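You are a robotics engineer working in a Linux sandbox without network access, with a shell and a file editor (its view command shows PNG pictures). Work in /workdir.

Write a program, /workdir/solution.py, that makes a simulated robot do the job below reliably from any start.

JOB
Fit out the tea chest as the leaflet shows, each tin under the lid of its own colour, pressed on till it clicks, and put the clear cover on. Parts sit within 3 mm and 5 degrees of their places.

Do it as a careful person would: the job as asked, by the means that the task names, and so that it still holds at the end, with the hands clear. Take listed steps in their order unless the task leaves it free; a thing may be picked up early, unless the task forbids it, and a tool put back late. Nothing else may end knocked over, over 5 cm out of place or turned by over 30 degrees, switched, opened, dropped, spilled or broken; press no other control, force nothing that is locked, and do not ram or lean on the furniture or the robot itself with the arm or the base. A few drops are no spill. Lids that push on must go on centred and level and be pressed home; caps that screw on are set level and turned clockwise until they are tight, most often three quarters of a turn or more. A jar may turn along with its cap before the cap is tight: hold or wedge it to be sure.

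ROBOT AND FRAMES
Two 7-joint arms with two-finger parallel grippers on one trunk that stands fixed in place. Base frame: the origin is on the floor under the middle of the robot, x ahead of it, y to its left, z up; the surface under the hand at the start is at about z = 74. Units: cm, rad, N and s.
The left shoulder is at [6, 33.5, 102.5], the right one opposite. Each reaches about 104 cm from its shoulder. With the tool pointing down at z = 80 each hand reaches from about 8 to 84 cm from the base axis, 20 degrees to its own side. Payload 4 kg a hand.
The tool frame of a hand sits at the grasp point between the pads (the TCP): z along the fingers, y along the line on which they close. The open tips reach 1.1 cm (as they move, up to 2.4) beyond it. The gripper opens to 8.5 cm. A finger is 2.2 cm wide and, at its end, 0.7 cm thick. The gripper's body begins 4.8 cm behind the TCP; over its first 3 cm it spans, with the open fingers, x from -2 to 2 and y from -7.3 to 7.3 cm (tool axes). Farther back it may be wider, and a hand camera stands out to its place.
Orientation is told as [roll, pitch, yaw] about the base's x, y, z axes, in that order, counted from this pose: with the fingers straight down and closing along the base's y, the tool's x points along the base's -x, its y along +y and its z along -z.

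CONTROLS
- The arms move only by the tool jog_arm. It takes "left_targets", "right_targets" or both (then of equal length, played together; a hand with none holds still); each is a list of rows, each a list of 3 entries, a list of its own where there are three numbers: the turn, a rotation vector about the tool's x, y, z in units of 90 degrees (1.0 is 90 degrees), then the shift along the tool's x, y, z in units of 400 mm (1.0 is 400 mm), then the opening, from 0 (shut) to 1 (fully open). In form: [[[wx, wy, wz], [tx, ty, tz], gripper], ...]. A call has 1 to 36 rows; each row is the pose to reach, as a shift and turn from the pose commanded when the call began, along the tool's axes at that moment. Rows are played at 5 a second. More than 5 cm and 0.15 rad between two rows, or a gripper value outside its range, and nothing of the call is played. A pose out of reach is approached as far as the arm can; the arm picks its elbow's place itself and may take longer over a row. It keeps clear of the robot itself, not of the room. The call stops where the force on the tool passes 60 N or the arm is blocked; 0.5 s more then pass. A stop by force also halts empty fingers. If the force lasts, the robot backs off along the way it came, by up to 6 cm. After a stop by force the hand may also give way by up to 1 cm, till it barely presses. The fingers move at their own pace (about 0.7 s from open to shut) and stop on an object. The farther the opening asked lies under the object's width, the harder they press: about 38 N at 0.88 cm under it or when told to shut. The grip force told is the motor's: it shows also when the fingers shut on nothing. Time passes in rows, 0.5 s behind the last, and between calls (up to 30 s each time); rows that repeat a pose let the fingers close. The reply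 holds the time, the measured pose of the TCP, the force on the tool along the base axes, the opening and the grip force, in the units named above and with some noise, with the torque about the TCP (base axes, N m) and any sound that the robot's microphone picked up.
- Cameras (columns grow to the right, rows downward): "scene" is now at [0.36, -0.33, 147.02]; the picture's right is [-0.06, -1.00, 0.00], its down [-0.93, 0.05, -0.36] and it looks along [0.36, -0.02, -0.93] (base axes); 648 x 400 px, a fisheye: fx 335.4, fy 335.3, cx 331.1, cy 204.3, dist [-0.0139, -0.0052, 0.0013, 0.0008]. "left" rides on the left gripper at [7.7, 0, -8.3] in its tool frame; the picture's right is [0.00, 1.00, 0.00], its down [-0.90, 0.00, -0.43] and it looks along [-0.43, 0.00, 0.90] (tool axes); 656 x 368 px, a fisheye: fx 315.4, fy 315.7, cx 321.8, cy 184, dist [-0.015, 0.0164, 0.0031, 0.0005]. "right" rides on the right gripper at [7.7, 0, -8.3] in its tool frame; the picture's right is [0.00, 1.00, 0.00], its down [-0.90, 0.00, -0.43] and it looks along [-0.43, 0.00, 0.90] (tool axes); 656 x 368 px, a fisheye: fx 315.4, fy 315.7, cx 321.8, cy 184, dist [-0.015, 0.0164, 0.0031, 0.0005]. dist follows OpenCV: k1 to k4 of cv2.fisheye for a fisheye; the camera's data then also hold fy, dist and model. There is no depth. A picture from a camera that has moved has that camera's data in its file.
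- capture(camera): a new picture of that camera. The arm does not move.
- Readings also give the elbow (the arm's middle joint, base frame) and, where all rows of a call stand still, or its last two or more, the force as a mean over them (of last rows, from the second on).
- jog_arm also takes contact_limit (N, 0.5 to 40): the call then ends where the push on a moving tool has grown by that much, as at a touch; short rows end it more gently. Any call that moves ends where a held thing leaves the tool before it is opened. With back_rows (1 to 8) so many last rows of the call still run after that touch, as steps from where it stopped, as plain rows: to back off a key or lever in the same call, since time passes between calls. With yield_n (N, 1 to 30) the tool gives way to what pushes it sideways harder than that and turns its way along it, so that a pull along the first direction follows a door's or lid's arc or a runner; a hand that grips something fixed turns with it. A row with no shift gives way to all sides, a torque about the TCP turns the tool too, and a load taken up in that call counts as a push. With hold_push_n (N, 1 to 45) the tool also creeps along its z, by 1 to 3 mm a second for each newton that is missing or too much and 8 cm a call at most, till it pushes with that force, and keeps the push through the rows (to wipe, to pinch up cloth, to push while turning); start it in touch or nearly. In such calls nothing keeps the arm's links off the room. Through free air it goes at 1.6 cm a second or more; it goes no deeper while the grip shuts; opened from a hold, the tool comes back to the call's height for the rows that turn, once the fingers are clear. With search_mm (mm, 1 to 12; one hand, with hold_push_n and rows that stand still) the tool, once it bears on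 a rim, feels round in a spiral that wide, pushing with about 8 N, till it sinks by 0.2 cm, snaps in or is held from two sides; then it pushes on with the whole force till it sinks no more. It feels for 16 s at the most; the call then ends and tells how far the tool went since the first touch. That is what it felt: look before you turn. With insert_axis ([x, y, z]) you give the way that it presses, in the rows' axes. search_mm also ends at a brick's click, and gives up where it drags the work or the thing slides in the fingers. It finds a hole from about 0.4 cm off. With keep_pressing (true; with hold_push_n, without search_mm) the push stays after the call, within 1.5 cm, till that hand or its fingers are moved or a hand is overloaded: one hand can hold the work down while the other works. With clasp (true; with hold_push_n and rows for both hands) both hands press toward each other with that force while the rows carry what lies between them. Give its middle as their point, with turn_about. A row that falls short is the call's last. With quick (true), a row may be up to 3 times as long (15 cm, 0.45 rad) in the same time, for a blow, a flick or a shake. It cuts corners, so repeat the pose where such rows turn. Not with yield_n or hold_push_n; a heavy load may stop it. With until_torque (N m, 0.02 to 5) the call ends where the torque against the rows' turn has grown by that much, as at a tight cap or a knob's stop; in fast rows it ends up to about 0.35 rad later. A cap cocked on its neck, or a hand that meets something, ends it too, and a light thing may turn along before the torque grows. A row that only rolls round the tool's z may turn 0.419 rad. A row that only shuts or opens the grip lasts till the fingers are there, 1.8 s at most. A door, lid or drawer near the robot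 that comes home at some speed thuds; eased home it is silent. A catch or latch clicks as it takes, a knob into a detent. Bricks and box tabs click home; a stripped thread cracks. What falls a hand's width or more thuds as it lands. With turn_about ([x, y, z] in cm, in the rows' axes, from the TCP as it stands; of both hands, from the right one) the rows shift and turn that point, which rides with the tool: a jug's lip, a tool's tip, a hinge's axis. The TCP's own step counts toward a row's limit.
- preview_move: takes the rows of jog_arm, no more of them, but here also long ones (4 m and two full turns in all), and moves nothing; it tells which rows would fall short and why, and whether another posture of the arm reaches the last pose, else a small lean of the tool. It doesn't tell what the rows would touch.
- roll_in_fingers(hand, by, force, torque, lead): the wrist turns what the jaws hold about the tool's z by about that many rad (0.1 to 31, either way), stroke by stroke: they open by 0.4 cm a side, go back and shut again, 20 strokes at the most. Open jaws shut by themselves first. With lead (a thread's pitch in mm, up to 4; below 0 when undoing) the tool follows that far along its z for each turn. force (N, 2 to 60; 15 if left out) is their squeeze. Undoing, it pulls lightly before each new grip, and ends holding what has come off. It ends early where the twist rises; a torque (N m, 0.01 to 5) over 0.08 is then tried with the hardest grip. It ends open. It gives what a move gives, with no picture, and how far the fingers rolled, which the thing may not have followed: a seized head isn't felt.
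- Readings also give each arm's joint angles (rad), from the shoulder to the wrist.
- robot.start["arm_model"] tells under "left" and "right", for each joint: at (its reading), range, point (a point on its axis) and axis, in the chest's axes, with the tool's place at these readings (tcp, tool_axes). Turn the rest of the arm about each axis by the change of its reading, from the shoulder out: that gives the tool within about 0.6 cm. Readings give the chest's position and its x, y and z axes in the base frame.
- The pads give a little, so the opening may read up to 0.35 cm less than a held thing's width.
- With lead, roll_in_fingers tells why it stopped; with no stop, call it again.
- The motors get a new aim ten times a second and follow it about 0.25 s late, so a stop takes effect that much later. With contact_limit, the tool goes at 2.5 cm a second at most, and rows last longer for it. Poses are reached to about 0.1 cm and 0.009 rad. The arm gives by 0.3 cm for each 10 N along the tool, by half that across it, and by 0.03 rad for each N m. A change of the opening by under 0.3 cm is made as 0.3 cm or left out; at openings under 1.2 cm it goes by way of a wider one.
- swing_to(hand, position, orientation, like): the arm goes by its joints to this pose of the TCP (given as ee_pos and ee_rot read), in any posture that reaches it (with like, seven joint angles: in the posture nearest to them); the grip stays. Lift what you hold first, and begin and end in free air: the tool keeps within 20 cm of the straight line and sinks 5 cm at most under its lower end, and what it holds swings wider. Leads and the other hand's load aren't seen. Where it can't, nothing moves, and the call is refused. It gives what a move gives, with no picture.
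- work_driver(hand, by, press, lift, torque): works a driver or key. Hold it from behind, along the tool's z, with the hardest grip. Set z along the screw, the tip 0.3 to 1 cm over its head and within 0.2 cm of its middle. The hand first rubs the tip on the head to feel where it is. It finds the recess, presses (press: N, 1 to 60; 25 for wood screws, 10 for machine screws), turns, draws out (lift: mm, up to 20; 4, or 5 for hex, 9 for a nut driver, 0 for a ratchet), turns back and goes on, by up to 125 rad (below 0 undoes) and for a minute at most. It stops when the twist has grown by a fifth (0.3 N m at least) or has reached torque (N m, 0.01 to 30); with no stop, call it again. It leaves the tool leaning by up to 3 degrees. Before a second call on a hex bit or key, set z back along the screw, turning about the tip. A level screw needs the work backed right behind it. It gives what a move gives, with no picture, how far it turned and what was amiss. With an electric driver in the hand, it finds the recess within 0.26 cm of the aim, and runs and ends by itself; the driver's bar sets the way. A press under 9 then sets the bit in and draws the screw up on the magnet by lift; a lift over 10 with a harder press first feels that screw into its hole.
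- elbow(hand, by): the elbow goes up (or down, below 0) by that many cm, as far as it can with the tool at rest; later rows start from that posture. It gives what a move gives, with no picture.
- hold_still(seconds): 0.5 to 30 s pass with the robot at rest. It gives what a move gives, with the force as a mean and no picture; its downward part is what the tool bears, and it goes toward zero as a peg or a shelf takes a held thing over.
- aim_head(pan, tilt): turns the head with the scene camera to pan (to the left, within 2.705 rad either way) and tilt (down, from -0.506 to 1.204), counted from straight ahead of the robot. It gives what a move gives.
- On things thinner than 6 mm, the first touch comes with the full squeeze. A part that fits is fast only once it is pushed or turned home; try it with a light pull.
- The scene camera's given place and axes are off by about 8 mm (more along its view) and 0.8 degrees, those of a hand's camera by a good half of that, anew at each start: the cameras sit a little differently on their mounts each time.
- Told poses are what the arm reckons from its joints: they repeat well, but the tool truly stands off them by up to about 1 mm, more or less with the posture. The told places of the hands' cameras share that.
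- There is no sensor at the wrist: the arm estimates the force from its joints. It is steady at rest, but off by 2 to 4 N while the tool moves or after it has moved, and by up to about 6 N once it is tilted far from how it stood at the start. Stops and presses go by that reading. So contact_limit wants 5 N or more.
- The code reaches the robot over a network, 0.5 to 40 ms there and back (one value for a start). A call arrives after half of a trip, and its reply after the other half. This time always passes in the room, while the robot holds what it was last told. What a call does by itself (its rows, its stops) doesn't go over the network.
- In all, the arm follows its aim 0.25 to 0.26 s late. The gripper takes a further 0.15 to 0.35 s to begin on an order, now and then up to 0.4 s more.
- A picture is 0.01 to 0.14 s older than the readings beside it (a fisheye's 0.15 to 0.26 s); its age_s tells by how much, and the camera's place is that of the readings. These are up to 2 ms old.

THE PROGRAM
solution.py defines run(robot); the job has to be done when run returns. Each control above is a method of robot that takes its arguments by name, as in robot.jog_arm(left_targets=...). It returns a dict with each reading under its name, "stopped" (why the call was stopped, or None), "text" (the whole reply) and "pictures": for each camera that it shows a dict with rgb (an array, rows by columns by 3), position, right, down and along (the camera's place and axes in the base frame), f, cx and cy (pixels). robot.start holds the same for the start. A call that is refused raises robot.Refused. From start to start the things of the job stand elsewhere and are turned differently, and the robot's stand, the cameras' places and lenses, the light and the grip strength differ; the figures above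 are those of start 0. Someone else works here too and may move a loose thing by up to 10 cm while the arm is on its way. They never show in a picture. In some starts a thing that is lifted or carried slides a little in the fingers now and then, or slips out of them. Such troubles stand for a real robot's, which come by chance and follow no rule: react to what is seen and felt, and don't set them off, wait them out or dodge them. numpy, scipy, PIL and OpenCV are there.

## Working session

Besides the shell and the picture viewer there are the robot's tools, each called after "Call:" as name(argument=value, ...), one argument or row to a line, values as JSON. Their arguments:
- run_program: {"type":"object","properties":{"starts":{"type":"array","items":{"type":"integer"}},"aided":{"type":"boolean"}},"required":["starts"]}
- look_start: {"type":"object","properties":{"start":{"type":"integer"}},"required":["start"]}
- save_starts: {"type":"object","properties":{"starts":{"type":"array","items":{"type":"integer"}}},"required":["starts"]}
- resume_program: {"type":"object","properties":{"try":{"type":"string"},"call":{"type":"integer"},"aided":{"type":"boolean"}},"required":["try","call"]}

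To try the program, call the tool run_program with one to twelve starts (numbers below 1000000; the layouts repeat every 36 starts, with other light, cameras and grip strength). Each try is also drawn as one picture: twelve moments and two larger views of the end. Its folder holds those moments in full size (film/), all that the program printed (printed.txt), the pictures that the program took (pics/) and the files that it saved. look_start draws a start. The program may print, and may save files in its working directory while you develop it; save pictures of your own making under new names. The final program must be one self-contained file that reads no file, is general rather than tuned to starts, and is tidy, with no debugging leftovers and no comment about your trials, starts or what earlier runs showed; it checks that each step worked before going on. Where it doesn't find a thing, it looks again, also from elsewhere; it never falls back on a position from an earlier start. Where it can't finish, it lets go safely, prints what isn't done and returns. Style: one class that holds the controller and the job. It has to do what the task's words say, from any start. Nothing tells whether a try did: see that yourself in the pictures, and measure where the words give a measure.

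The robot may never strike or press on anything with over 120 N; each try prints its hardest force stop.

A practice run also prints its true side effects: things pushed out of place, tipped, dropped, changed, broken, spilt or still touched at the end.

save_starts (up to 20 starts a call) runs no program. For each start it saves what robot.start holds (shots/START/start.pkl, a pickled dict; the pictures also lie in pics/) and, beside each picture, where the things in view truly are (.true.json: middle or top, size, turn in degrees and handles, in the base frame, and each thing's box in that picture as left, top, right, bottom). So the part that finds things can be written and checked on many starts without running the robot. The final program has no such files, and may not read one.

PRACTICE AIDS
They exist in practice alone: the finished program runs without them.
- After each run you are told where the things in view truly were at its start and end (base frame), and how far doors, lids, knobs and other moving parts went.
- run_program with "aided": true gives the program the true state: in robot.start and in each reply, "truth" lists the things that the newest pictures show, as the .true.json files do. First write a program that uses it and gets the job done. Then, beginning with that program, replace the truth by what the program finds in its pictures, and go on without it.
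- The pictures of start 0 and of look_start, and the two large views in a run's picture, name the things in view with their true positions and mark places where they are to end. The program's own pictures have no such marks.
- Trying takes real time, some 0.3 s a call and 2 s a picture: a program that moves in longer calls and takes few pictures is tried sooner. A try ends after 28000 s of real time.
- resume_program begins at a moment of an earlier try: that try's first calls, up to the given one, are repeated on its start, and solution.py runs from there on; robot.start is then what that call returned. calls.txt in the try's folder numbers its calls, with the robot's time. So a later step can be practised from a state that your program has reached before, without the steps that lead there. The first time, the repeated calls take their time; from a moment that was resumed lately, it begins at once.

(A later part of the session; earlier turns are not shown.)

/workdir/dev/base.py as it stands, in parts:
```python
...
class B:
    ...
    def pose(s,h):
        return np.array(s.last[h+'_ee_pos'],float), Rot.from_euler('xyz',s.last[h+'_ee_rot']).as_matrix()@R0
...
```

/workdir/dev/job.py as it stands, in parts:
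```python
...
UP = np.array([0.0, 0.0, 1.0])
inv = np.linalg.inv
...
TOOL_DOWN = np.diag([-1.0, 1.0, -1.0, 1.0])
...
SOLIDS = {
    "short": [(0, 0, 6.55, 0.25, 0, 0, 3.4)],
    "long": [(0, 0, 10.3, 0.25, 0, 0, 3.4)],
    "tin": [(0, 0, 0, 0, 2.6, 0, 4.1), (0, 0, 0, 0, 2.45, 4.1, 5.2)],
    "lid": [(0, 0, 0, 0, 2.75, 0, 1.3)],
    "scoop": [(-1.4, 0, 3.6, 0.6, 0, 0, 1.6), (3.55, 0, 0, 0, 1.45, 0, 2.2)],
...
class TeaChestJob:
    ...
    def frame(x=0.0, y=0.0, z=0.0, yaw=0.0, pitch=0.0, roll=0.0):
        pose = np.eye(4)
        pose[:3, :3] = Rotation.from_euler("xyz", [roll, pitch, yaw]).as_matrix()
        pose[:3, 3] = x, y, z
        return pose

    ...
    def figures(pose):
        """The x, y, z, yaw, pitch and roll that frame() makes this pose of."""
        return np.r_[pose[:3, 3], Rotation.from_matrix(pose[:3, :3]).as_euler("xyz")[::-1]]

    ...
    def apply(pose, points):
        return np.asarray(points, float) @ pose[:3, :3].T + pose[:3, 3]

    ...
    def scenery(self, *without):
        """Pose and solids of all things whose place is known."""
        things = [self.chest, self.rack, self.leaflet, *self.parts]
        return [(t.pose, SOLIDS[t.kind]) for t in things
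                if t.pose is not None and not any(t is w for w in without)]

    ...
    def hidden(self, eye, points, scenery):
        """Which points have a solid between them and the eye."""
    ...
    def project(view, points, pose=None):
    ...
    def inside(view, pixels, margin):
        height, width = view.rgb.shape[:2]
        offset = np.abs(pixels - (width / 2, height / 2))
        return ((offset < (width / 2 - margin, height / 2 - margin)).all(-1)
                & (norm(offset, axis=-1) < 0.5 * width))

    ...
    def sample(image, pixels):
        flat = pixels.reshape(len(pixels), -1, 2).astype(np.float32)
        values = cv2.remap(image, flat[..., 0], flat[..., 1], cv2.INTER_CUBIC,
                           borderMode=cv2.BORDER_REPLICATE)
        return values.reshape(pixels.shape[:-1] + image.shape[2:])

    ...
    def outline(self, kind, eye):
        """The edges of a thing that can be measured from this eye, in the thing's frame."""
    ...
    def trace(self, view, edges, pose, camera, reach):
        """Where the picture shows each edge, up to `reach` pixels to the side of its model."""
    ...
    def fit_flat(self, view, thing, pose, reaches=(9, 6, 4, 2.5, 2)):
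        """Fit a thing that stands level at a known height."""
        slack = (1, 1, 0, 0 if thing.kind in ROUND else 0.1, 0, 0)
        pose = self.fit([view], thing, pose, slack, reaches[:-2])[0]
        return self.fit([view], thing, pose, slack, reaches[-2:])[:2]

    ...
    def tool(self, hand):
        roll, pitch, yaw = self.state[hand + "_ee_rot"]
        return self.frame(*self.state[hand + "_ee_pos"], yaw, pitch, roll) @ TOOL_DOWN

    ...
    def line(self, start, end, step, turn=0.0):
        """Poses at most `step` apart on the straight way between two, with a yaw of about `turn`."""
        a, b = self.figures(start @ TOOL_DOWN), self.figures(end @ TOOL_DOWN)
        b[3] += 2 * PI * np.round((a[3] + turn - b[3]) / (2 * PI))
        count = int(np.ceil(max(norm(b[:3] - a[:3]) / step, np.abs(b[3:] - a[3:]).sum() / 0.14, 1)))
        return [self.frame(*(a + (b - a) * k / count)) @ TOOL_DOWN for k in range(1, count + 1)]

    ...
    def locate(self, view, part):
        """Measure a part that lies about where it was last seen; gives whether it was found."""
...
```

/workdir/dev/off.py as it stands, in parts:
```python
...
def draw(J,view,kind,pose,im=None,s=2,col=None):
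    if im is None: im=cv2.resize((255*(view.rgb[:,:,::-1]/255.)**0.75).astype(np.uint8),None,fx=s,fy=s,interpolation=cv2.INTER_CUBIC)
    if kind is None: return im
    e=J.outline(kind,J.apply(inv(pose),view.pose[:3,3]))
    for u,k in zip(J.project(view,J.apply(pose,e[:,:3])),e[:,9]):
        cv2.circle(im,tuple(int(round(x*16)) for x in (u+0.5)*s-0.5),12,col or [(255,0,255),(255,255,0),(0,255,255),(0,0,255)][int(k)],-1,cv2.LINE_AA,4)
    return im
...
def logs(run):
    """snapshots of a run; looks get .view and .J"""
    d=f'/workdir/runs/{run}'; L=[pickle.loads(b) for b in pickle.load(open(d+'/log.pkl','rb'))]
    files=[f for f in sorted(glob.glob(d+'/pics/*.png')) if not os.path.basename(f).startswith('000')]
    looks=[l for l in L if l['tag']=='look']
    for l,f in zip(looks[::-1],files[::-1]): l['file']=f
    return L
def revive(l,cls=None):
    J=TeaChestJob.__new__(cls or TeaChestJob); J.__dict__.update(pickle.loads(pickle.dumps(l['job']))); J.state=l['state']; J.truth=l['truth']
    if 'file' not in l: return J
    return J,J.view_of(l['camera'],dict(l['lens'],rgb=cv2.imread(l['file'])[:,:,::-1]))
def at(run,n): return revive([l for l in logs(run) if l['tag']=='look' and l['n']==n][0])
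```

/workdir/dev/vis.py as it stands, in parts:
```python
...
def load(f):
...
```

```bash
cd /workdir; sed -n '/=== short divider (call 2/,$p' runs/011_start2/log.txt | cut -c1-190 | sed -n 24,80p
```

```text
    fit chest 0.99 (56.62 1.69 74.00 | -91.1 0.0 0.0) err[-0.08 -0.01  0.  ] -0.1deg
  [34] t73 lower>move 3  L [56.7   7.38 82.98] [0.003, 0.002, 3.121] F[-1.0, -0.3, 0.3] w0.47 g32.0
  [35] t76 lower>move 11 {'contact_limit': 8} L [56.68  7.33 79.01] [-0.004, 0.002, 3.128] F[-2.9, -0.2, 3.1] w0.5 g31.8
  [36] t78 release>set_opening 2  L [56.68  7.34 79.01] [-0.004, 0.002, 3.128] F[-1.4, -0.5, -1.3] w1.48 g0.0
  [37] t79 release>move 3  L [56.72  7.38 82.24] [-0.004, 0.002, 3.128] F[-0.4, -0.2, -1.0] w1.48 g0.0
  [38] t81 check>travel 6  L [56.74  7.28 85.62] [-0.002, -0.005, 3.128] F[-3.1, -0.6, -0.7] w1.48 g0.1
  [39] look left (check)
    fit chest 0.98 (56.63 1.65 74.00 | -91.2 0.0 0.0) err[-0.07 -0.05  0.  ] -0.2deg
    fit chest 0.99 (56.63 1.64 74.00 | -91.2 0.0 0.0) err[-0.07 -0.06  0.  ] -0.2deg
    fit short divider 1.00 (56.83 7.27 74.75 | 178.9 0.0 0.0) err[ 0.13 -0.13  0.05] -0.1deg
    fit short divider 1.00 (56.83 7.27 74.75 | 178.9 0.0 0.0) err[ 0.13 -0.13  0.05] -0.1deg
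    offset short divider 0.08864105845891793 (-5.62 0.09 0.75 | -89.9 0.0 0.0)
=== short divider (call 39)
    plan short divider left cost 5.1 pick (63.02 35.00 80.14 | -90.0 0.0 0.0)
  [40] t85 approach>travel 15  L [63.14 34.97 86.57] [0.002, -0.003, -1.574] F[-0.8, -1.0, -1.0] w8.5 g0.1
  [41] look left (approach)
    search rack 0.93 (64.52 35.04 74.00 | -90.0 0.0 0.0)
    fit short divider 1.00 (62.89 35.31 75.80 | -89.9 0.0 0.0) err[-0.01  0.01  0.  ] 0.1deg
    fit short divider 1.00 (62.88 35.31 75.80 | -89.9 0.0 0.0) err[-0.02  0.01  0.  ] 0.1deg
    search red tin 0.17 (47.76 28.56 74.00 | 42.4 0.0 0.0) err[0.66 4.86 0.  ]
    plan short divider left cost 4.2 pick (62.88 35.31 80.14 | -89.9 0.0 0.0)
  [42] t87 grab>move 4  L [62.82 35.36 82.83] [-0.005, -0.003, -1.566] F[-1.4, 0.2, -1.3] w1.87 g0.0
  [43] t89 grab>move 6 {'contact_limit': 10} L [62.92 35.31 80.1 ] [0.004, -0.003, -1.575] F[-2.5, 1.5, -1.2] w1.87 g0.0
  [44] t91 grab>set_opening 2  L [62.9  35.28 80.1 ] [0.001, 0.002, -1.572] F[-2.2, 1.4, 0.0] w0.5 g31.7
  [45] t92 pick>move 3  L [62.96 35.26 82.14] [0.003, 0.003, -1.574] F[-2.7, 0.0, -3.1] w0.47 g31.7
  [46] t96 line_up>travel 19  L [56.58  0.75 84.98] [0.004, 0.0, 3.128] F[-1.9, 0.9, -1.6] w0.47 g31.6
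  [47] look left (line_up)
    fit short divider 1.00 (56.40 0.66 80.69 | 179.0 0.1 0.2) err[-0.21 -0.14 -0.01] 0.0deg
    fit short divider 1.00 (56.32 0.69 80.20 | 179.0 0.2 0.2) err[-0.29 -0.1  -0.5 ] 0.0deg
    fit short divider 0.94 (56.78 0.71 79.67 | 179.1 -0.1 0.2) err[ 0.18 -0.08 -1.03] 0.1deg
    grip short divider True change (0.21 0.08 0.01 | -0.2 0.1 -0.0)
    fit chest 0.95 (56.63 1.63 74.00 | -91.2 0.0 0.0) err[-0.07 -0.07  0.  ] -0.2deg
    fit chest 0.96 (56.63 1.64 74.00 | -91.2 0.0 0.0) err[-0.07 -0.06  0.  ] -0.2deg
  [48] t97 lower>move 3  L [56.77  0.8  82.98] [-0.006, -0.002, 3.119] F[-1.4, 0.2, -1.1] w0.47 g31.5
  [49] t99 lower>move 11 {'contact_limit': 8} L [56.75  0.76 81.94] [-0.007, 0.003, 3.121] F[-0.3, 0.0, 0.3] w0.5 g31.1  !! stopped in row 5 (left hand): touch
  [50] t100 place>move 3  L [56.87  0.88 83.61] [0.002, -0.003, 3.121] F[-0.7, 0.8, -2.3] w0.5 g31.7
  [51] t102 line_up>travel 7  L [56.89  0.84 84.96] [0.002, -0.005, 3.129] F[-2.1, -0.1, -0.7] w0.47 g31.7
  [52] look left (line_up)
    fit short divider 1.00 (56.70 0.75 80.78 | 179.2 0.1 0.1) err[-0.2  -0.05  0.08] 0.2deg truetilt 4
    fit short divider 0.71 (56.62 0.77 80.29 | 179.1 0.1 0.1) err[-0.29 -0.02 -0.41] 0.1deg truetilt 4
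    fit short divider 0.54 (56.52 0.78 79.77 | 179.1 0.1 0.1) err[-0.38 -0.02 -0.93] 0.1deg truetilt 4
    grip short divider True change (-0.02 0.00 0.11 | 0.1 0.3 -0.0)
    fit chest 0.95 (56.66 1.68 74.00 | -91.2 0.0 0.0) err[-0.04 -0.02  0.  ] -0.2deg
    fit chest 0.95 (56.67 1.68 74.00 | -91.2 0.0 0.0) err[-0.03 -0.02  0.  ] -0.2deg
  [53] t103 lower>move 3  L [56.81  0.85 82.93] [0.002, -0.005, 3.121] F[-2.2, 0.7, -0.8] w0.47 g32.1
  [54] t105 lower>move 11 {'contact_limit': 8} L [56.77  0.79 81.66] [0.002, -0.002, 3.122] F[-1.4, -0.2, -1.3] w0.5 g31.7  !! stopped in row 6 (left hand): touch
  [55] t106 place>move 3  L [56.85  0.88 83.45] [0.002, -0.011, 3.122] F[0.1, -0.4, -4.2] w0.5 g31.4
  [56] t108 line_up>travel 7  L [56.9   0.92 84.85] [0.002, -0.011, 3.122] F[-2.7, -0.4, -1.0] w0.47 g31.6
  [57] look left (line_up)
    fit short divider 0.83 (56.55 0.84 80.80 | 178.8 0.1 0.1) err[-0.35 -0.06  0.2 ] -0.2deg truetilt 8
    fit short divider 0.71 (56.45 0.85 80.30 | 178.6 0.2 0.1) err[-0.46 -0.04 -0.3 ] -0.4deg truetilt 8
    fit short divider 0.42 (56.69 0.84 79.72 | 178.6 -0.1 0.1) err[-0.21 -0.05 -0.88] -0.4deg truetilt 8
    grip short divider True change (0.14 0.00 0.13 | -0.0 0.4 -0.0)
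    fit chest 0.94 (56.66 1.68 74.00 | -91.2 0.0 0.0) err[-0.04 -0.02  0.  ] -0.2deg
    fit chest 0.94 (56.66 1.68 74.00 | -91.2 0.0 0.0) err[-0.04 -0.02  0.  ] -0.2deg
  [58] t109 lower>move 3  L [56.93  0.84 82.76] [-0.005, -0.009, 3.122] F[-0.2, -0.1, -0.1] w0.47 g31.8
  [59] t111 lower>move 11 {'contact_limit': 8} L [56.94  0.77 80.64] [-0.005, -0.011, 3.122] F[-3.4, 0.8, 1.3] w0.5 g31.9  !! stopped in row 8 (left hand): touch
```

```bash
cd /workdir && sed -n '/=== short/,$p' runs/011_start1/log.txt | cut -c1-190 | sed -n 1,45p
```

```text
=== short divider (call 26)
    plan short divider left cost 5.3 pick (70.94 27.29 80.14 | -92.1 0.0 0.0)
  [27] t61 approach>travel 16  L [70.86 27.38 86.68] [-0.003, -0.002, -1.611] F[-1.1, -1.7, 1.3] w8.53 g0.1
  [28] look left (approach)
    search rack 0.87 (76.04 26.92 74.00 | -91.3 0.0 0.0)
    fit short divider 1.00 (71.41 27.30 75.80 | -90.9 0.0 0.0) err[0.01 0.1  0.  ] 0.1deg
    fit short divider 1.00 (71.41 27.30 75.80 | -90.9 0.0 0.0) err[0.01 0.1  0.  ] 0.1deg
    search red tin 0.89 (63.08 19.64 74.00 | 62.2 0.0 0.0) err[ 0.18 -0.26  0.  ]
    fit red tin 1.00 (62.85 19.81 74.00 | 62.2 0.0 0.0) err[-0.05 -0.09  0.  ]
    fit red tin 1.00 (62.85 19.81 74.00 | 62.2 0.0 0.0) err[-0.05 -0.09  0.  ]
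    search white tin 0.81 (60.60 37.64 74.00 | -12.6 0.0 0.0) err[-0.2  -0.16  0.  ]
    fit white tin 1.00 (60.82 37.72 74.00 | -12.6 0.0 0.0) err[ 0.02 -0.08  0.  ]
    fit white tin 1.00 (60.82 37.72 74.00 | -12.6 0.0 0.0) err[ 0.02 -0.08  0.  ]
    plan short divider left cost 4.4 pick (71.41 27.30 80.14 | -90.9 0.0 0.0)
  [29] t63 grab>move 4  L [71.39 27.28 82.8 ] [-0.003, 0.009, -1.579] F[0.5, -0.9, 0.7] w1.95 g0.1
  [30] t65 grab>move 6 {'contact_limit': 10} L [71.49 27.25 80.14] [0.004, -0.007, -1.586] F[-1.0, -1.4, 1.5] w1.95 g0.1
  [31] t66 grab>set_opening 2  L [71.47 27.26 80.21] [0.004, -0.007, -1.586] F[-1.9, -1.0, 1.0] w0.47 g29.5
  [32] t68 pick>move 3  L [71.51 27.27 82.18] [0.004, -0.007, -1.586] F[-0.9, -1.3, 0.0] w0.47 g29.7
  [33] t74 line_up>travel 28  L [39.87 -8.38 85.03] [0.003, -0.003, 1.855] F[-1.7, -0.1, 1.0] w0.47 g29.7
  [34] look left (line_up)
    fit short divider 1.00 (39.92 -8.67 80.69 | 106.3 -0.5 0.2) err[ 0.03 -0.39  0.09] 0.3deg
    fit short divider 1.00 (39.90 -8.59 80.54 | 106.3 -1.5 0.2) err[ 0.02 -0.33 -0.06] 0.3deg
    fit short divider 0.81 (39.87 -8.45 79.75 | 106.3 0.1 0.2) err[-0.03 -0.15 -0.85] 0.3deg
    grip short divider True change (-0.24 0.02 0.07 | 0.0 -0.3 -0.0)
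    fit chest 0.97 (45.39 -6.96 74.00 | 16.5 0.0 0.0) err[-0.01 -0.06  0.  ] 0.5deg
    fit chest 0.98 (45.39 -6.96 74.00 | 16.5 0.0 0.0) err[-0.01 -0.06  0.  ] 0.5deg
  [35] t75 lower>move 3  L [39.97 -8.13 83.  ] [-0.002, 0.007, 1.855] F[-1.6, -0.7, 1.2] w0.47 g30.5
  [36] t76 settle>move 1  L [39.89 -8.32 83.03] [-0.002, 0.007, 1.855] F[-0.7, -0.8, 0.3] w0.47 g29.5
  [37] t76 settle>move 1  L [39.97 -8.19 83.04] [-0.002, 0.007, 1.864] F[-1.5, -0.5, 0.7] w0.47 g29.3
  [38] t79 lower>move 11 {'contact_limit': 8} L [39.95 -8.29 80.79] [0.0, 0.005, 1.864] F[0.1, -0.6, 2.4] w0.47 g29.6  !! stopped in row 9 (left hand): touch
  [39] t80 place>move 4  L [39.96 -8.12 83.55] [0.0, 0.007, 1.855] F[0.6, -0.6, -1.1] w0.47 g29.9
  [40] t82 line_up>travel 7  L [39.96 -8.23 85.  ] [0.0, 0.005, 1.855] F[-1.3, -1.3, 1.5] w0.47 g29.9
  [41] look left (line_up)
    fit short divider 0.69 (40.03 -8.54 80.54 | 106.5 -0.4 -0.0) err[ 0.13 -0.55 -0.16] 0.5deg truetilt 16
    fit short divider 0.77 (40.03 -8.54 80.08 | 106.4 -0.3 -0.0) err[ 0.14 -0.55 -0.62] 0.4deg truetilt 16
    fit short divider 0.81 (40.04 -8.54 79.63 | 106.3 -0.2 -0.0) err[ 0.15 -0.55 -1.07] 0.3deg truetilt 16
    grip short divider True change (0.01 -0.01 -1.03 | -0.0 -0.1 0.0)
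    fit chest 0.97 (45.37 -6.98 74.00 | 16.4 0.0 0.0) err[-0.03 -0.08  0.  ] 0.4deg
    fit chest 0.98 (45.37 -6.98 74.00 | 16.4 0.0 0.0) err[-0.03 -0.08  0.  ] 0.4deg
  [42] t83 lower>move 2  L [39.84 -8.27 84.08] [0.0, 0.005, 1.855] F[-1.3, -0.6, 1.6] w0.47 g29.3
  [43] t84 settle>move 1  L [39.95 -8.16 84.07] [0.0, 0.005, 1.855] F[-0.4, 0.5, 1.6] w0.47 g29.7
  [44] t84 settle>move 1  L [39.93 -8.23 84.06] [0.002, 0.014, 1.864] F[-0.9, -0.5, 0.7] w0.47 g29.0
  [45] t87 lower>move 11 {'contact_limit': 8} L [39.88 -8.28 80.78] [0.002, 0.012, 1.855] F[-0.9, -1.1, 2.4] w0.47 g29.7  !! stopped in row 11 (left hand): touch
  [46] t89 place>move 6  L [39.96 -8.21 84.56] [-0.002, 0.006, 1.854] F[-0.2, -1.0, -0.1] w0.47 g29.6
  [47] t91 line_up>travel 7  L [39.84 -8.26 86.08] [-0.002, 0.007, 1.862] F[-0.8, -1.4, -0.1] w0.47 g29.5
```

```bash
cd /workdir/dev && cat > t9.py <<'E'
from off import *
ims=[]
for run,n in (('011_start2',47),('011_start1',34),('011_start2',41),('011_start1',28)):
    J,v=at(run,n); h=v.camera; p=J.held[h]
    if p: pose=v.tool@p.grip
    else:
        p=[d for d in J.dividers if not d.done][0]; J.locate(v,p); pose=p.pose
    im=draw(J,v,None,None,s=2)
    e=np.array([(x,y,z) for x in (-6.55,6.55) for y in (-.25,.25) for z in (0,3.4)])
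    for u,q in zip(J.project(v,J.apply(pose,e)),e): cv2.circle(im,tuple(int(round(x*16)) for x in (u+0.5)*2-0.5),24,(0,0,255) if q[2] else (255,0,0),-1,cv2.LINE_AA,4)
    ims.append(im[:,480:810])
cv2.imwrite('/tmp/a.png',np.hstack(ims))
E
python3 t9.py
```

```text
(no output)
```

View /tmp/a.png

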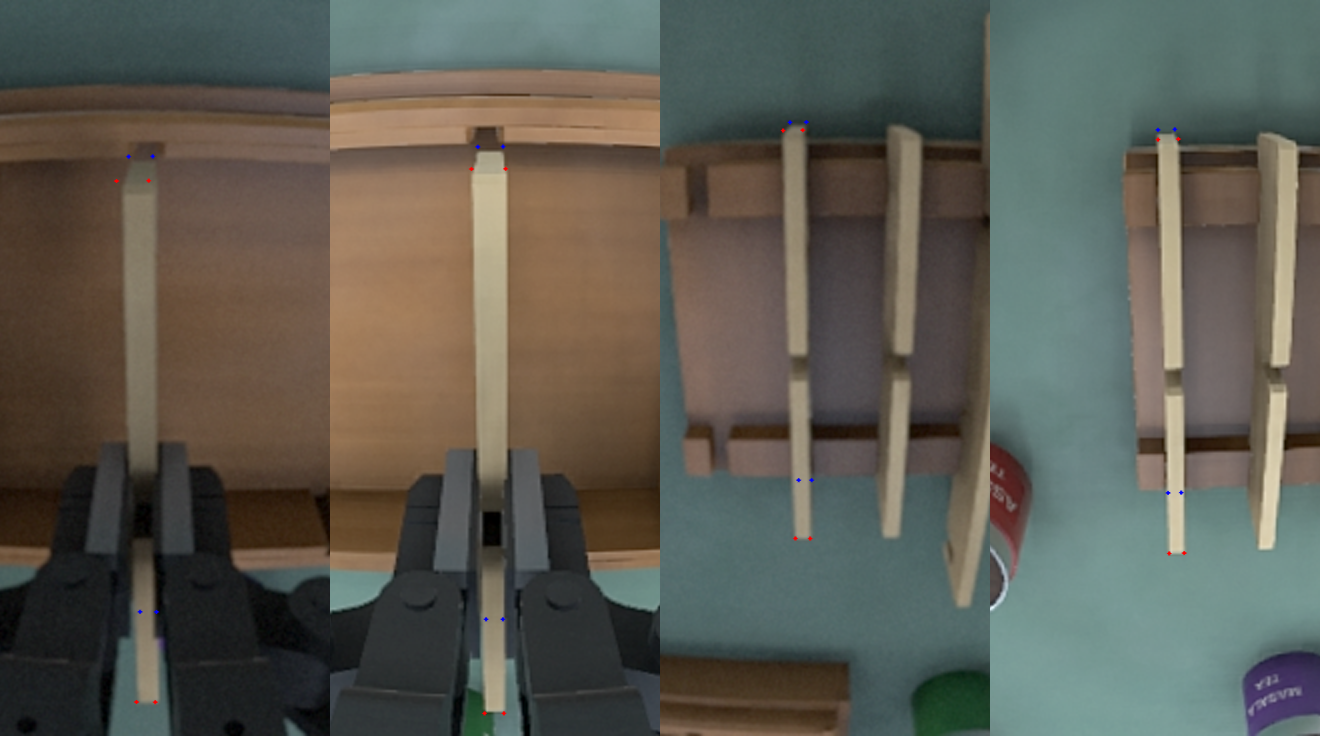

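```bash
cd /workdir/dev && grep -h "shift" ../runs/011_start{1,2,4}/log.txt | cut -c1-150; cat > t10.py <<'E'
from off import *
from scipy.optimize import least_squares
def traces(J,v,pose):
    eye=v.pose[:3,3]; th=J.chest
    others=[s for s in J.scenery(th) if s[1] is not SOLIDS['cover']]
    for h,p in J.held.items():
        if p: others.append((v.tool@p.grip,SOLIDS[p.kind]))
    e=J.outline('chest',J.apply(inv(pose),eye)); pts=J.apply(pose,e[:,:3]+0.05*e[:,6:9]+0.04*UP); be=J.apply(pose,e[:,:3]+0.25*e[:,6:9]+0.04*UP)
    s=J.inside(v,J.project(v,pts),6)&~J.hidden(eye,pts,others+v.fingers+[(pose,SOLIDS['chest'])])&~J.hidden(eye,be,others+v.fingers)
    e=e[s]; a,c,f=J.trace(v,e,pose,v.pose,2.5); return e[f],a[f],c[f]
for run,h in [a.split(':') for a in sys.argv[1:]]:
    L=[l for l in logs(run) if l['tag']=='look' and l['camera']==h]
    mount=L[-1]['job']['mount'][h]; data=[]
    ch=[l for l in L if l['who']!='calibrate'][0]['job']['chest'].pose
    for l in [l for l in L if l['who'] in('calibrate','line_up','check')][:22]:
        J,v=revive(l); v.pose=v.tool@mount
        p,sh=J.fit_flat(v,J.chest,ch,(6,4,3,2))
        if sh>0.7: data.append((v,p,*traces(J,v,p),l['who']))
    def res(x,lens):
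        m=mount@J.frame(*x[:6]); out=[]
        for i,(v,p,e,a,c,w) in enumerate(data):
            vv=NS(lens=dict(v.lens)); 
            if lens: vv.lens['f']*=1+x[6]; vv.lens['fy']*=1+x[6]; vv.lens['cx']+=x[7]*100; vv.lens['cy']+=x[8]*100
            y=x[9+3*i:12+3*i]
            out.append(((J.project(vv,J.apply(p@J.frame(y[0],y[1],0,y[2]),e[:,:3]),v.tool@m)-a)*c).sum(1))
        return np.concatenate(out+[x[:9]*1e-3])
    for lens in (0,1):
        r=least_squares(res,np.zeros(9+3*len(data)),args=(lens,),loss='soft_l1',f_scale=0.5)
        print(run,h,len(data),'rms',np.median(np.abs(r.fun)).round(3),'mount',r.x[:3],np.degrees(r.x[3:6]),'lens',r.x[6:9]*100)
    for i,(v,p,e,a,c,w) in enumerate(data[:9]): print('   ',w,J.figures(p@J.frame(*r.x[9+3*i:11+3*i]))[:2],J.figures(p)[:2],np.degrees(J.figures(v.tool@TOOL_DOWN)[3]).round())
E
python3 t10.py 011_start2:left 011_start1:left
```

```text
    fit chest 0.94 (45.42 -6.90 74.00 | 16.3 0.0 0.0) err[0.02 0.   0.  ] 0.3deg shift (0.05 0.48 -0.44 | 0.4 -0.1 0.0)
    fit chest 0.97 (45.42 -6.90 74.00 | 16.3 0.0 0.0) err[ 0.02 -0.    0.  ] 0.3deg shift (0.01 0.01 0.00 | 0.0 -0.0 0.0)
    fit chest 0.95 (45.39 -6.94 74.00 | -163.6 0.0 0.0) err[-0.01 -0.04  0.  ] 0.4deg shift (0.11 -0.13 -0.07 | 0.2 -0.3 -0.3)
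    fit chest 0.96 (45.39 -6.94 74.00 | -163.6 0.0 0.0) err[-0.01 -0.04  0.  ] 0.4deg shift (0.00 -0.01 -0.00 | 0.0 0.0 -0.0)
    fit chest 0.72 (56.67 1.67 74.00 | -91.2 0.0 0.0) err[-0.03 -0.03  0.  ] -0.2deg shift (0.40 0.15 -0.16 | 0.2 -0.2 0.0)
    fit chest 0.80 (56.68 1.66 74.00 | -91.2 0.0 0.0) err[-0.02 -0.04  0.  ] -0.2deg shift (-0.01 -0.05 -0.01 | -0.0 0.0 -0.1)
    fit chest 0.88 (56.61 1.71 74.00 | 88.8 0.0 0.0) err[-0.09  0.01  0.  ] -0.2deg shift (0.50 -0.04 -0.74 | -0.0 -0.0 -0.3)
    fit chest 0.89 (56.61 1.71 74.00 | 88.8 0.0 0.0) err[-0.09  0.01  0.  ] -0.2deg shift (0.00 -0.01 -0.01 | -0.0 -0.0 -0.0)
    fit chest 0.82 (62.53 -2.96 74.00 | 89.8 0.0 0.0) err[0.03 0.04 0.  ] -0.2deg shift (-0.12 -0.25 1.08 | 0.3 0.1 -0.4)
    fit chest 0.93 (62.54 -2.96 74.00 | 89.8 0.0 0.0) err[0.04 0.04 0.  ] -0.2deg shift (-0.03 -0.03 -0.01 | -0.0 0.1 -0.1)
    fit chest 0.83 (62.38 -2.93 74.00 | -89.9 0.0 0.0) err[-0.12  0.07  0.  ] 0.1deg shift (-0.01 0.02 0.06 | -0.1 -0.4 -0.1)
    fit chest 0.90 (62.38 -2.93 74.00 | -90.0 0.0 0.0) err[-0.12  0.07  0.  ] 0.0deg shift (0.00 0.00 -0.01 | 0.0 -0.0 -0.0)
011_start2 left 22 rms 0.15 mount [0.58 0.56 0.23] [-1.14  0.68  0.11] lens [-0. -0.  0.]
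011_start2 left 22 rms 0.152 mount [-1.27  0.4   0.02] [-9.33  4.58 -0.66] lens [ 0.5  -0.39  2.46]
    calibrate [57.75  2.76] [56.62  1.72] 14.0
    calibrate [56.22  0.77] [56.6   1.71] 103.0
    calibrate [55.43  0.68] [56.62  1.71] -169.0
    calibrate [57.    2.61] [56.6   1.71] -80.0
    line_up [57.32  1.54] [56.62  1.69] 179.0
    check [57.34  1.49] [56.63  1.64] 179.0
    line_up [56.16  1.36] [56.63  1.64] 179.0
    line_up [56.21  1.37] [56.67  1.68] 179.0
    line_up [56.2   1.39] [56.64  1.68] 179.0
011_start1 left 22 rms 0.115 mount [ 0.4  -0.43 -0.26] [-2.89  1.36  0.14] lens [ 0.  0. -0.]
011_start1 left 22 rms 0.112 mount [ 0.3  -0.46 -0.29] [-3.07  1.34  0.05] lens [ 0.04 -0.71  0.68]
    calibrate [45.1  -6.08] [45.39 -6.96] 0.0
    calibrate [44.5 -7.9] [45.39 -6.93] 89.0
    calibrate [45.65 -7.86] [45.39 -6.96] 178.0
    calibrate [46.34 -6.01] [45.39 -6.93] -94.0
    line_up [44.74 -7.44] [45.39 -6.96] 106.0
    line_up [44.72 -7.47] [45.37 -6.98] 106.0
    line_up [44.73 -7.48] [45.38 -6.99] 107.0
    line_up [44.74 -7.46] [45.39 -6.97] 106.0
    line_up [44.74 -7.47] [45.4  -6.98] 106.0
```

```bash
cd /workdir/dev && cat > t11.py <<'E'
from off import *
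ims=[]
runs=['011_start%d'%i for i in (1,2,3,4,6,9)]
for run in runs:
    L=logs(run); row=[]
    for h in ('left','right'):
        C=[l for l in L if l['tag']=='look' and l['camera']==h and l['who']=='calibrate']; mount=L[-1]['job']['mount'][h]
        acc=[]
        for l in C:
            J,v=revive(l); v.pose=mount
            z,y=np.meshgrid(np.arange(2,-5,-0.02),np.arange(-8,8,0.02),indexing='ij')
            acc.append(J.sample(v.rgb,J.project(v,np.stack([np.full_like(y,1.1),y,z],-1))))
        im=np.median(acc,0); im=(255*(np.clip(im,0,255)/255)**0.5).astype(np.uint8)[:,:,::-1].copy()
        for yy in (-4.25,4.25): cv2.line(im,(int((yy+8)/0.02),0),(int((yy+8)/0.02),40),(0,0,255),1)
        cv2.line(im,(330,int((2-1.1)/0.02)),(470,int((2-1.1)/0.02)),(0,0,255),1)
        row.append(im[:230,60:-60])
    ims.append(np.hstack(row))
cv2.imwrite('/tmp/a.png',np.vstack(ims))
E
python3 t11.py
```

```text
(no output)
```

View /tmp/a.png

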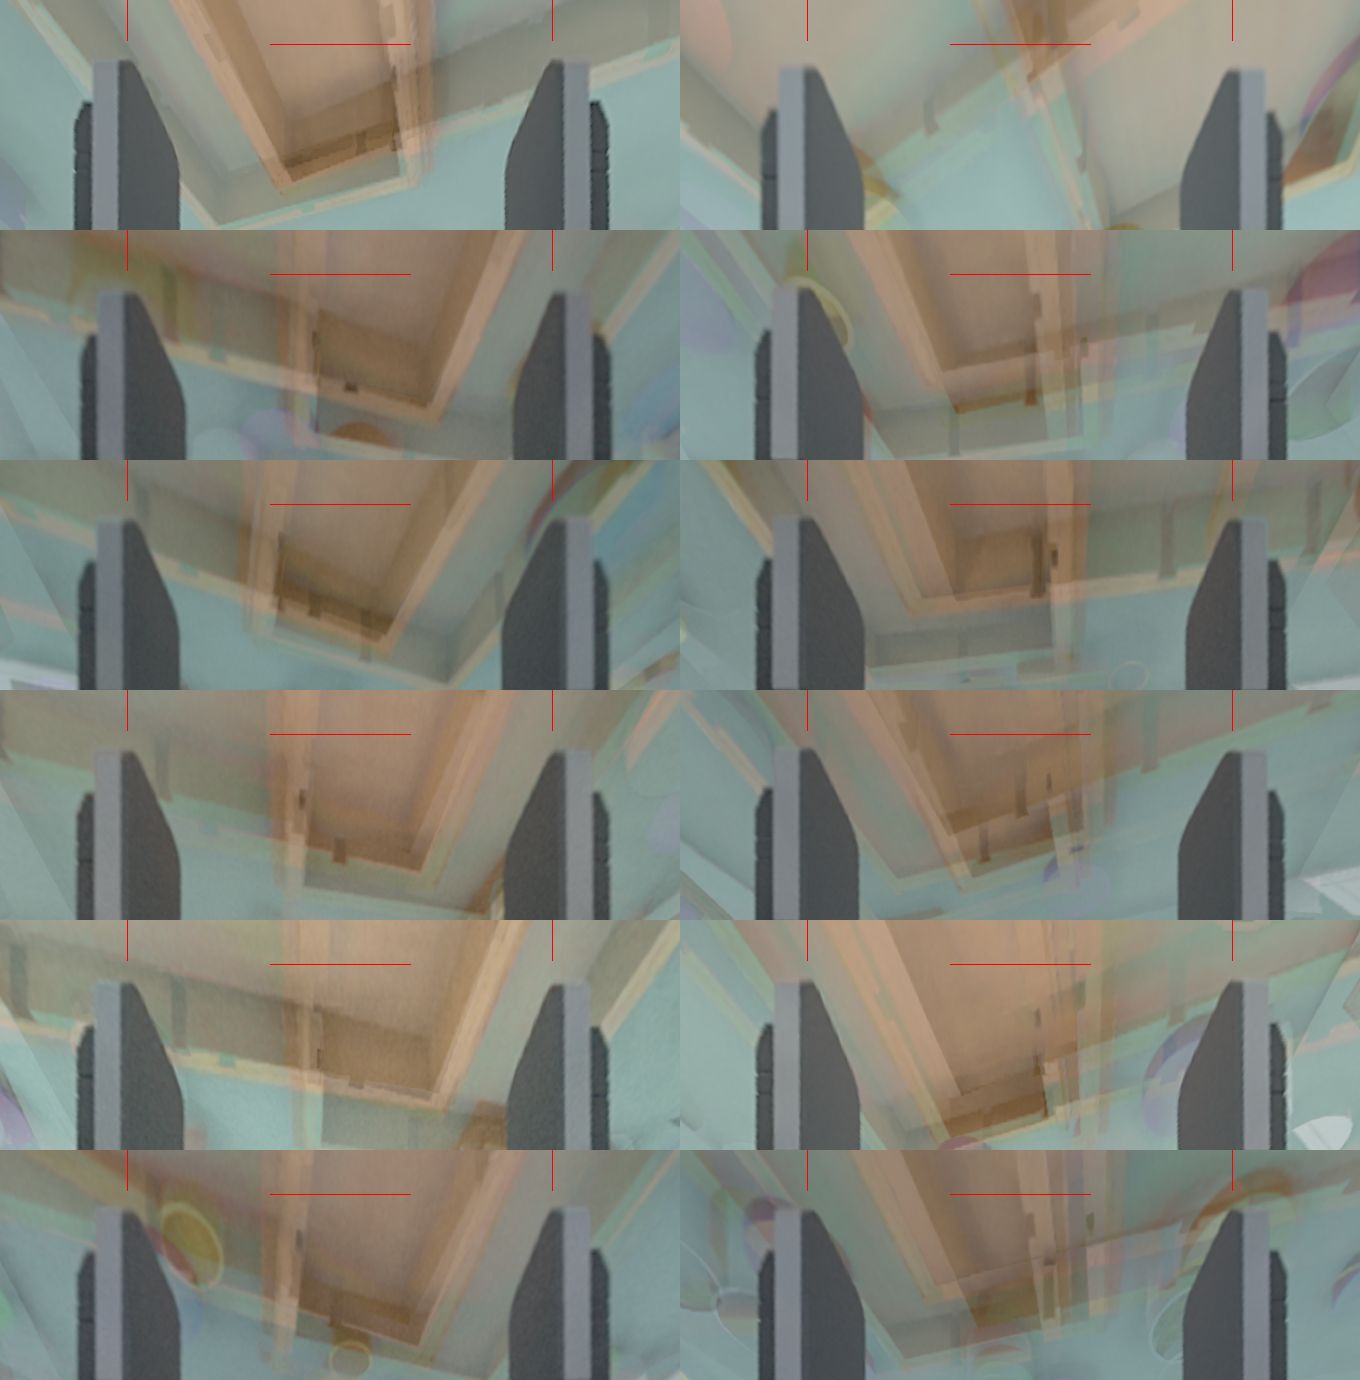

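```bash
cd /workdir/dev && grep -h "grip " ../runs/011_start*/log.txt | grep divider | awk '{print $2,$4,$6,$7,$8,$10,$11}' | head -0; for s in 1 2 3 4 6 9; do echo $s $(awk '/^=== .*divider/{f=1} f&&/grip /{print $2,$6,$7,$8,"|"; f=0}' ../runs/011_start$s/log.txt); done; cat > t9.py <<'E'
from off import *
ims=[]
for run in ('011_start2','011_start1','011_start3','011_start4','011_start6','011_start9'):
  L=logs(run); first=[L[i+1:] for i,l in enumerate(L) if l['tag']=='install' and 'short' in l['part']]
  for S in first[:2]:
    l=[x for x in S if x.get('who')=='line_up'][0]
    J,v=revive(l); h=v.camera; p=J.held[h]; pose=v.tool@p.grip
    e=np.array([(x,y,z) for x in (-6.55,6.55) for y in (-.25,.25) for z in (0,3.4)])
    U=J.project(v,J.apply(pose,e)); c=U[np.argsort(U[:,1])[:4]].mean(0).round().astype(int)
    im=v.rgb[c[1]-22:c[1]+28,c[0]-18:c[0]+18,::-1]; im=(255*(im-im.min())/(im.max()-im.min())).astype(np.uint8); im=cv2.resize(im,None,fx=6,fy=6,interpolation=cv2.INTER_CUBIC)
    for u,q in zip(U-c+(18,22),e): cv2.circle(im,tuple(int(round(x*16)) for x in (u+0.5)*6-0.5),40,(0,0,255) if q[2] else (255,0,0),-1,cv2.LINE_AA,4)
    cv2.putText(im,run[4:]+' %d'%l['n'],(5,15),0,0.5,(0,255,255))
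    ims.append(im)
cv2.imwrite('/tmp/a.png',np.vstack([np.hstack(ims[:6]),np.hstack(ims[6:])]))
E
python3 t9.py
```

```text
1 short (-0.24 0.02 0.07 | short (0.27 -0.02 0.10 |
2 short (0.06 0.08 -0.01 | short (0.21 0.08 0.01 |
3 short (-0.03 0.07 0.00 | short (-0.00 0.07 0.05 | short (-0.00 0.07 0.05 | long (0.04 0.04 0.15 |
4 short (-0.17 0.05 -0.03 | short (0.04 0.06 -0.00 | short (-0.10 -0.06 0.03 | long (0.00 0.04 0.02 |
6 short (0.05 0.05 0.01 | short (0.06 0.05 0.01 | short (0.00 0.05 0.01 | long (0.01 0.04 -0.01 |
9 short (0.08 0.04 -0.02 | short (0.09 0.03 -0.04 | short (0.03 0.03 -0.01 | long (-0.03 0.03 0.02 |
```

View /tmp/a.png

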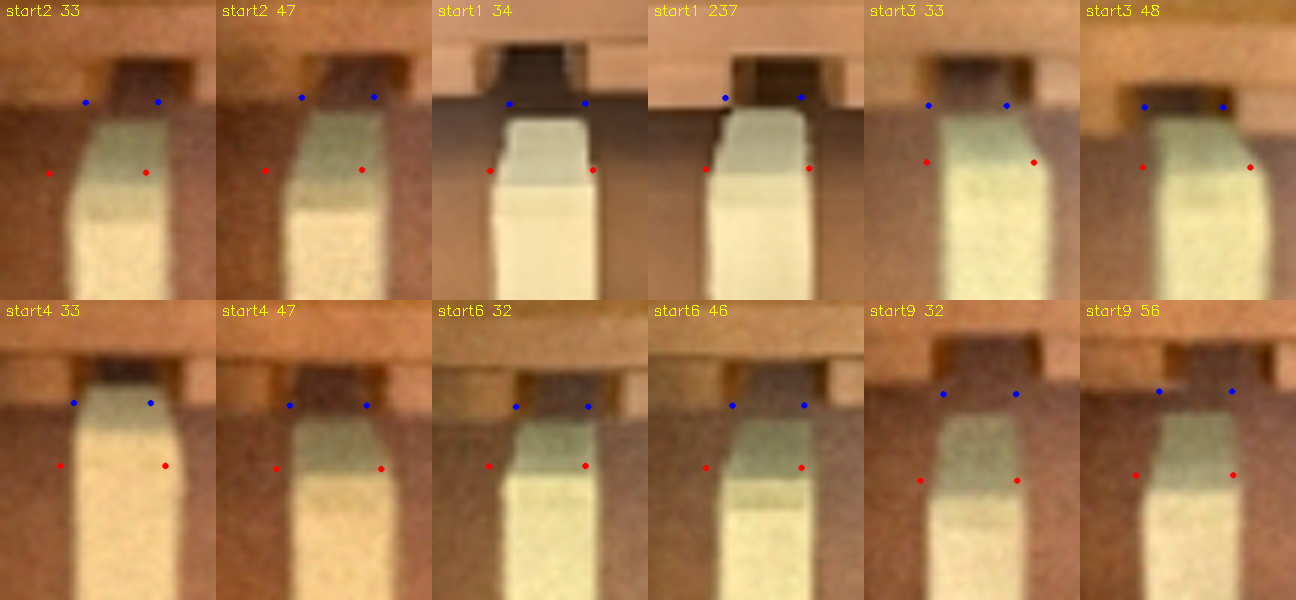

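```bash
cd /workdir && python3 -c "
import json
d=json.load(open('shots/0/pics/000_scene.true.json')); d=d if isinstance(d,list) else d['things']
print({t['name']:t['size'] for t in d})"; sed -n '/=== long/,$p' runs/011_start4/log.txt | grep -v "search\|fit chest" | cut -c1-180 | sed -n 1,26p; echo; sed -n '/=== short/,/=== long/p' runs/011_start9/log.txt | grep -E "lower>|settle|grip|offset" | cut -c1-170 | head -16
```

```text
{'tea chest': [27.3, 16.1, 4.2], 'short divider': [13.1, 0.5, 3.4], 'long divider': [20.6, 0.5, 3.4], 'red tea tin': [5.2, 5.2, 5.2], 'green tea tin': [5.2, 5.2, 5.2], 'yellow tea tin': [5.2, 5.2, 5.2], 'blue tea tin': [5.2, 5.2, 5.2], 'white tea tin': [5.2, 5.2, 5.2], 'purple tea tin': [5.2, 5.2, 5.2], 'tea scoop': [2.9, 10.0, 2.2], 'clear chest cover': [26.9, 15.7, 6.0], 'red tin lid': [5.5, 5.5, 1.3], 'green tin lid': [5.5, 5.5, 1.3], 'yellow tin lid': [5.5, 5.5, 1.3]}
=== long divider (call 69)
    plan long divider left cost 4.4 pick (79.80 24.59 80.21 | -90.5 -5.7 5.2)
  [70] t132 approach>travel 17  L [79.73 24.62 86.83] [0.092, -0.098, -1.581] F[-1.3, -0.5, -0.1] w8.47 g0.0
  [71] look left (approach)
    fit long divider 1.00 (80.03 22.90 75.80 | -90.5 0.0 0.0) err[-0.07  0.2   0.  ] -0.5deg
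    fit long divider 0.92 (80.03 22.90 75.80 | -90.5 0.0 0.0) err[-0.07  0.2   0.  ] -0.5deg
    fit green tin 1.00 (60.89 25.97 74.00 | 20.9 0.0 0.0) err[-0.11 -0.03  0.  ]
    fit green tin 1.00 (60.89 25.97 74.00 | 20.9 0.0 0.0) err[-0.11 -0.03  0.  ]
    plan long divider left cost 6.0 pick (79.83 25.10 80.21 | -91.0 -5.7 5.2)
  [72] t135 grab>move 4  L [79.77 25.08 83.01] [0.091, -0.099, -1.583] F[-3.0, 0.5, -1.1] w1.87 g0.0
  [73] t136 grab>move 6 {'contact_limit': 10} L [79.91 25.11 80.15] [0.091, -0.099, -1.592] F[-2.6, -0.1, 0.6] w1.87 g0.1
  [74] t138 grab>set_opening 2  L [79.89 25.11 80.15] [0.089, -0.1, -1.592] F[-3.2, 0.4, 1.5] w0.48 g40.1
  [75] t139 pick>move 3  L [79.9 25.1 82.2] [0.089, -0.1, -1.592] F[-3.6, 0.7, -2.0] w0.48 g39.8
  [76] t143 line_up>travel 16  L [62.48  1.09 84.94] [-0.002, -0.096, -1.571] F[-1.3, 0.6, -0.8] w0.48 g39.9
  [77] look left (line_up)
    fit long divider 1.00 (62.51 -1.10 80.60 | -90.3 0.3 -0.1) err[0.02 0.3  0.  ] -0.3deg
    fit long divider 0.96 (62.51 -1.09 80.22 | -90.3 0.7 -0.1) err[ 0.02  0.29 -0.38] -0.3deg
    fit long divider 0.96 (62.52 -1.09 79.75 | -90.2 0.8 -0.1) err[ 0.02  0.28 -0.85] -0.2deg
    grip long divider True change (0.00 0.04 0.02 | -0.2 0.0 0.0)
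  [78] t144 lower>move 3  L [62.41  0.56 83.07] [0.005, -0.103, -1.562] F[-2.1, 0.5, -1.1] w0.48 g40.1
  [79] t146 lower>move 11 {'contact_limit': 8} L [62.41  0.49 80.78] [0.003, -0.101, -1.564] F[-2.2, 0.0, 3.3] w0.48 g40.7  !! stopped in row 9 (left hand): touch
  [80] t148 place>move 4  L [62.33  0.56 83.52] [-0.007, -0.101, -1.57] F[-0.5, -0.2, -0.3] w0.48 g39.7
  [81] t149 line_up>travel 7  L [62.37  0.57 84.99] [0.005, -0.103, -1.571] F[-2.8, 1.1, -0.7] w0.48 g39.9
  [82] look left (line_up)
    fit long divider 0.96 (62.44 -1.65 80.67 | -90.2 -0.1 0.3) err[-0.07  0.26  0.07] -0.2deg
    fit long divider 0.96 (62.44 -1.64 80.29 | -90.2 0.3 0.3) err[-0.07  0.25 -0.31] -0.2deg

    grip short divider True change (0.08 0.04 -0.02 | -0.0 0.1 -0.0)
  [33] t72 lower>move 3  L [62.17  5.91 83.  ] [0.0, -0.002, 3.105] F[0.1, 0.0, 1.2] w0.49 g35.8
  [34] t75 lower>move 11 {'contact_limit': 8} L [62.27  5.94 79.05] [0.0, 0.0, 3.105] F[0.1, 0.5, 4.6] w0.49 g36.1
    offset short divider 0.18248691215325885 (-5.64 0.18 0.75 | -90.1 0.0 0.0)
  [43] t85 lower>move 2  L [62.11  5.95 79.66] [0.0, 0.007, 3.105] F[0.5, -0.7, 1.8] w0.49 g36.3
  [44] t86 lower>move 3 {'contact_limit': 8} L [62.11  5.91 79.1 ] [0.0, 0.0, 3.105] F[1.3, -0.1, 6.9] w0.49 g36.7
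    offset short divider 0.0767967417524879 (-5.58 0.07 0.75 | -89.9 0.0 0.0)
    grip short divider True change (0.09 0.03 -0.04 | 0.0 0.1 -0.0)
  [57] t108 lower>move 3  L [61.94 -0.57 83.08] [-0.005, 0.0, 3.107] F[-1.1, -0.2, 0.7] w0.49 g36.6
  [58] t111 lower>move 11 {'contact_limit': 8} L [61.89 -0.58 79.04] [0.002, 0.0, 3.098] F[-1.6, 0.0, 4.1] w0.49 g37.1
    offset short divider 0.10748051799943666 (0.91 0.11 0.75 | -90.4 0.0 0.0)
    grip short divider True change (0.03 0.03 -0.01 | -0.1 0.1 -0.0)
  [71] t133 lower>move 3  L [61.58 -7.09 83.04] [0.0, -0.002, 3.105] F[-1.1, -0.8, 1.9] w0.49 g37.1
  [72] t135 lower>move 11 {'contact_limit': 8} L [61.7  -7.03 78.98] [0.0, -0.004, 3.105] F[-2.4, -0.1, 4.6] w0.49 g36.2
    offset short divider 0.139433872433528 (7.35 0.13 0.75 | -90.0 0.0 0.0)
```

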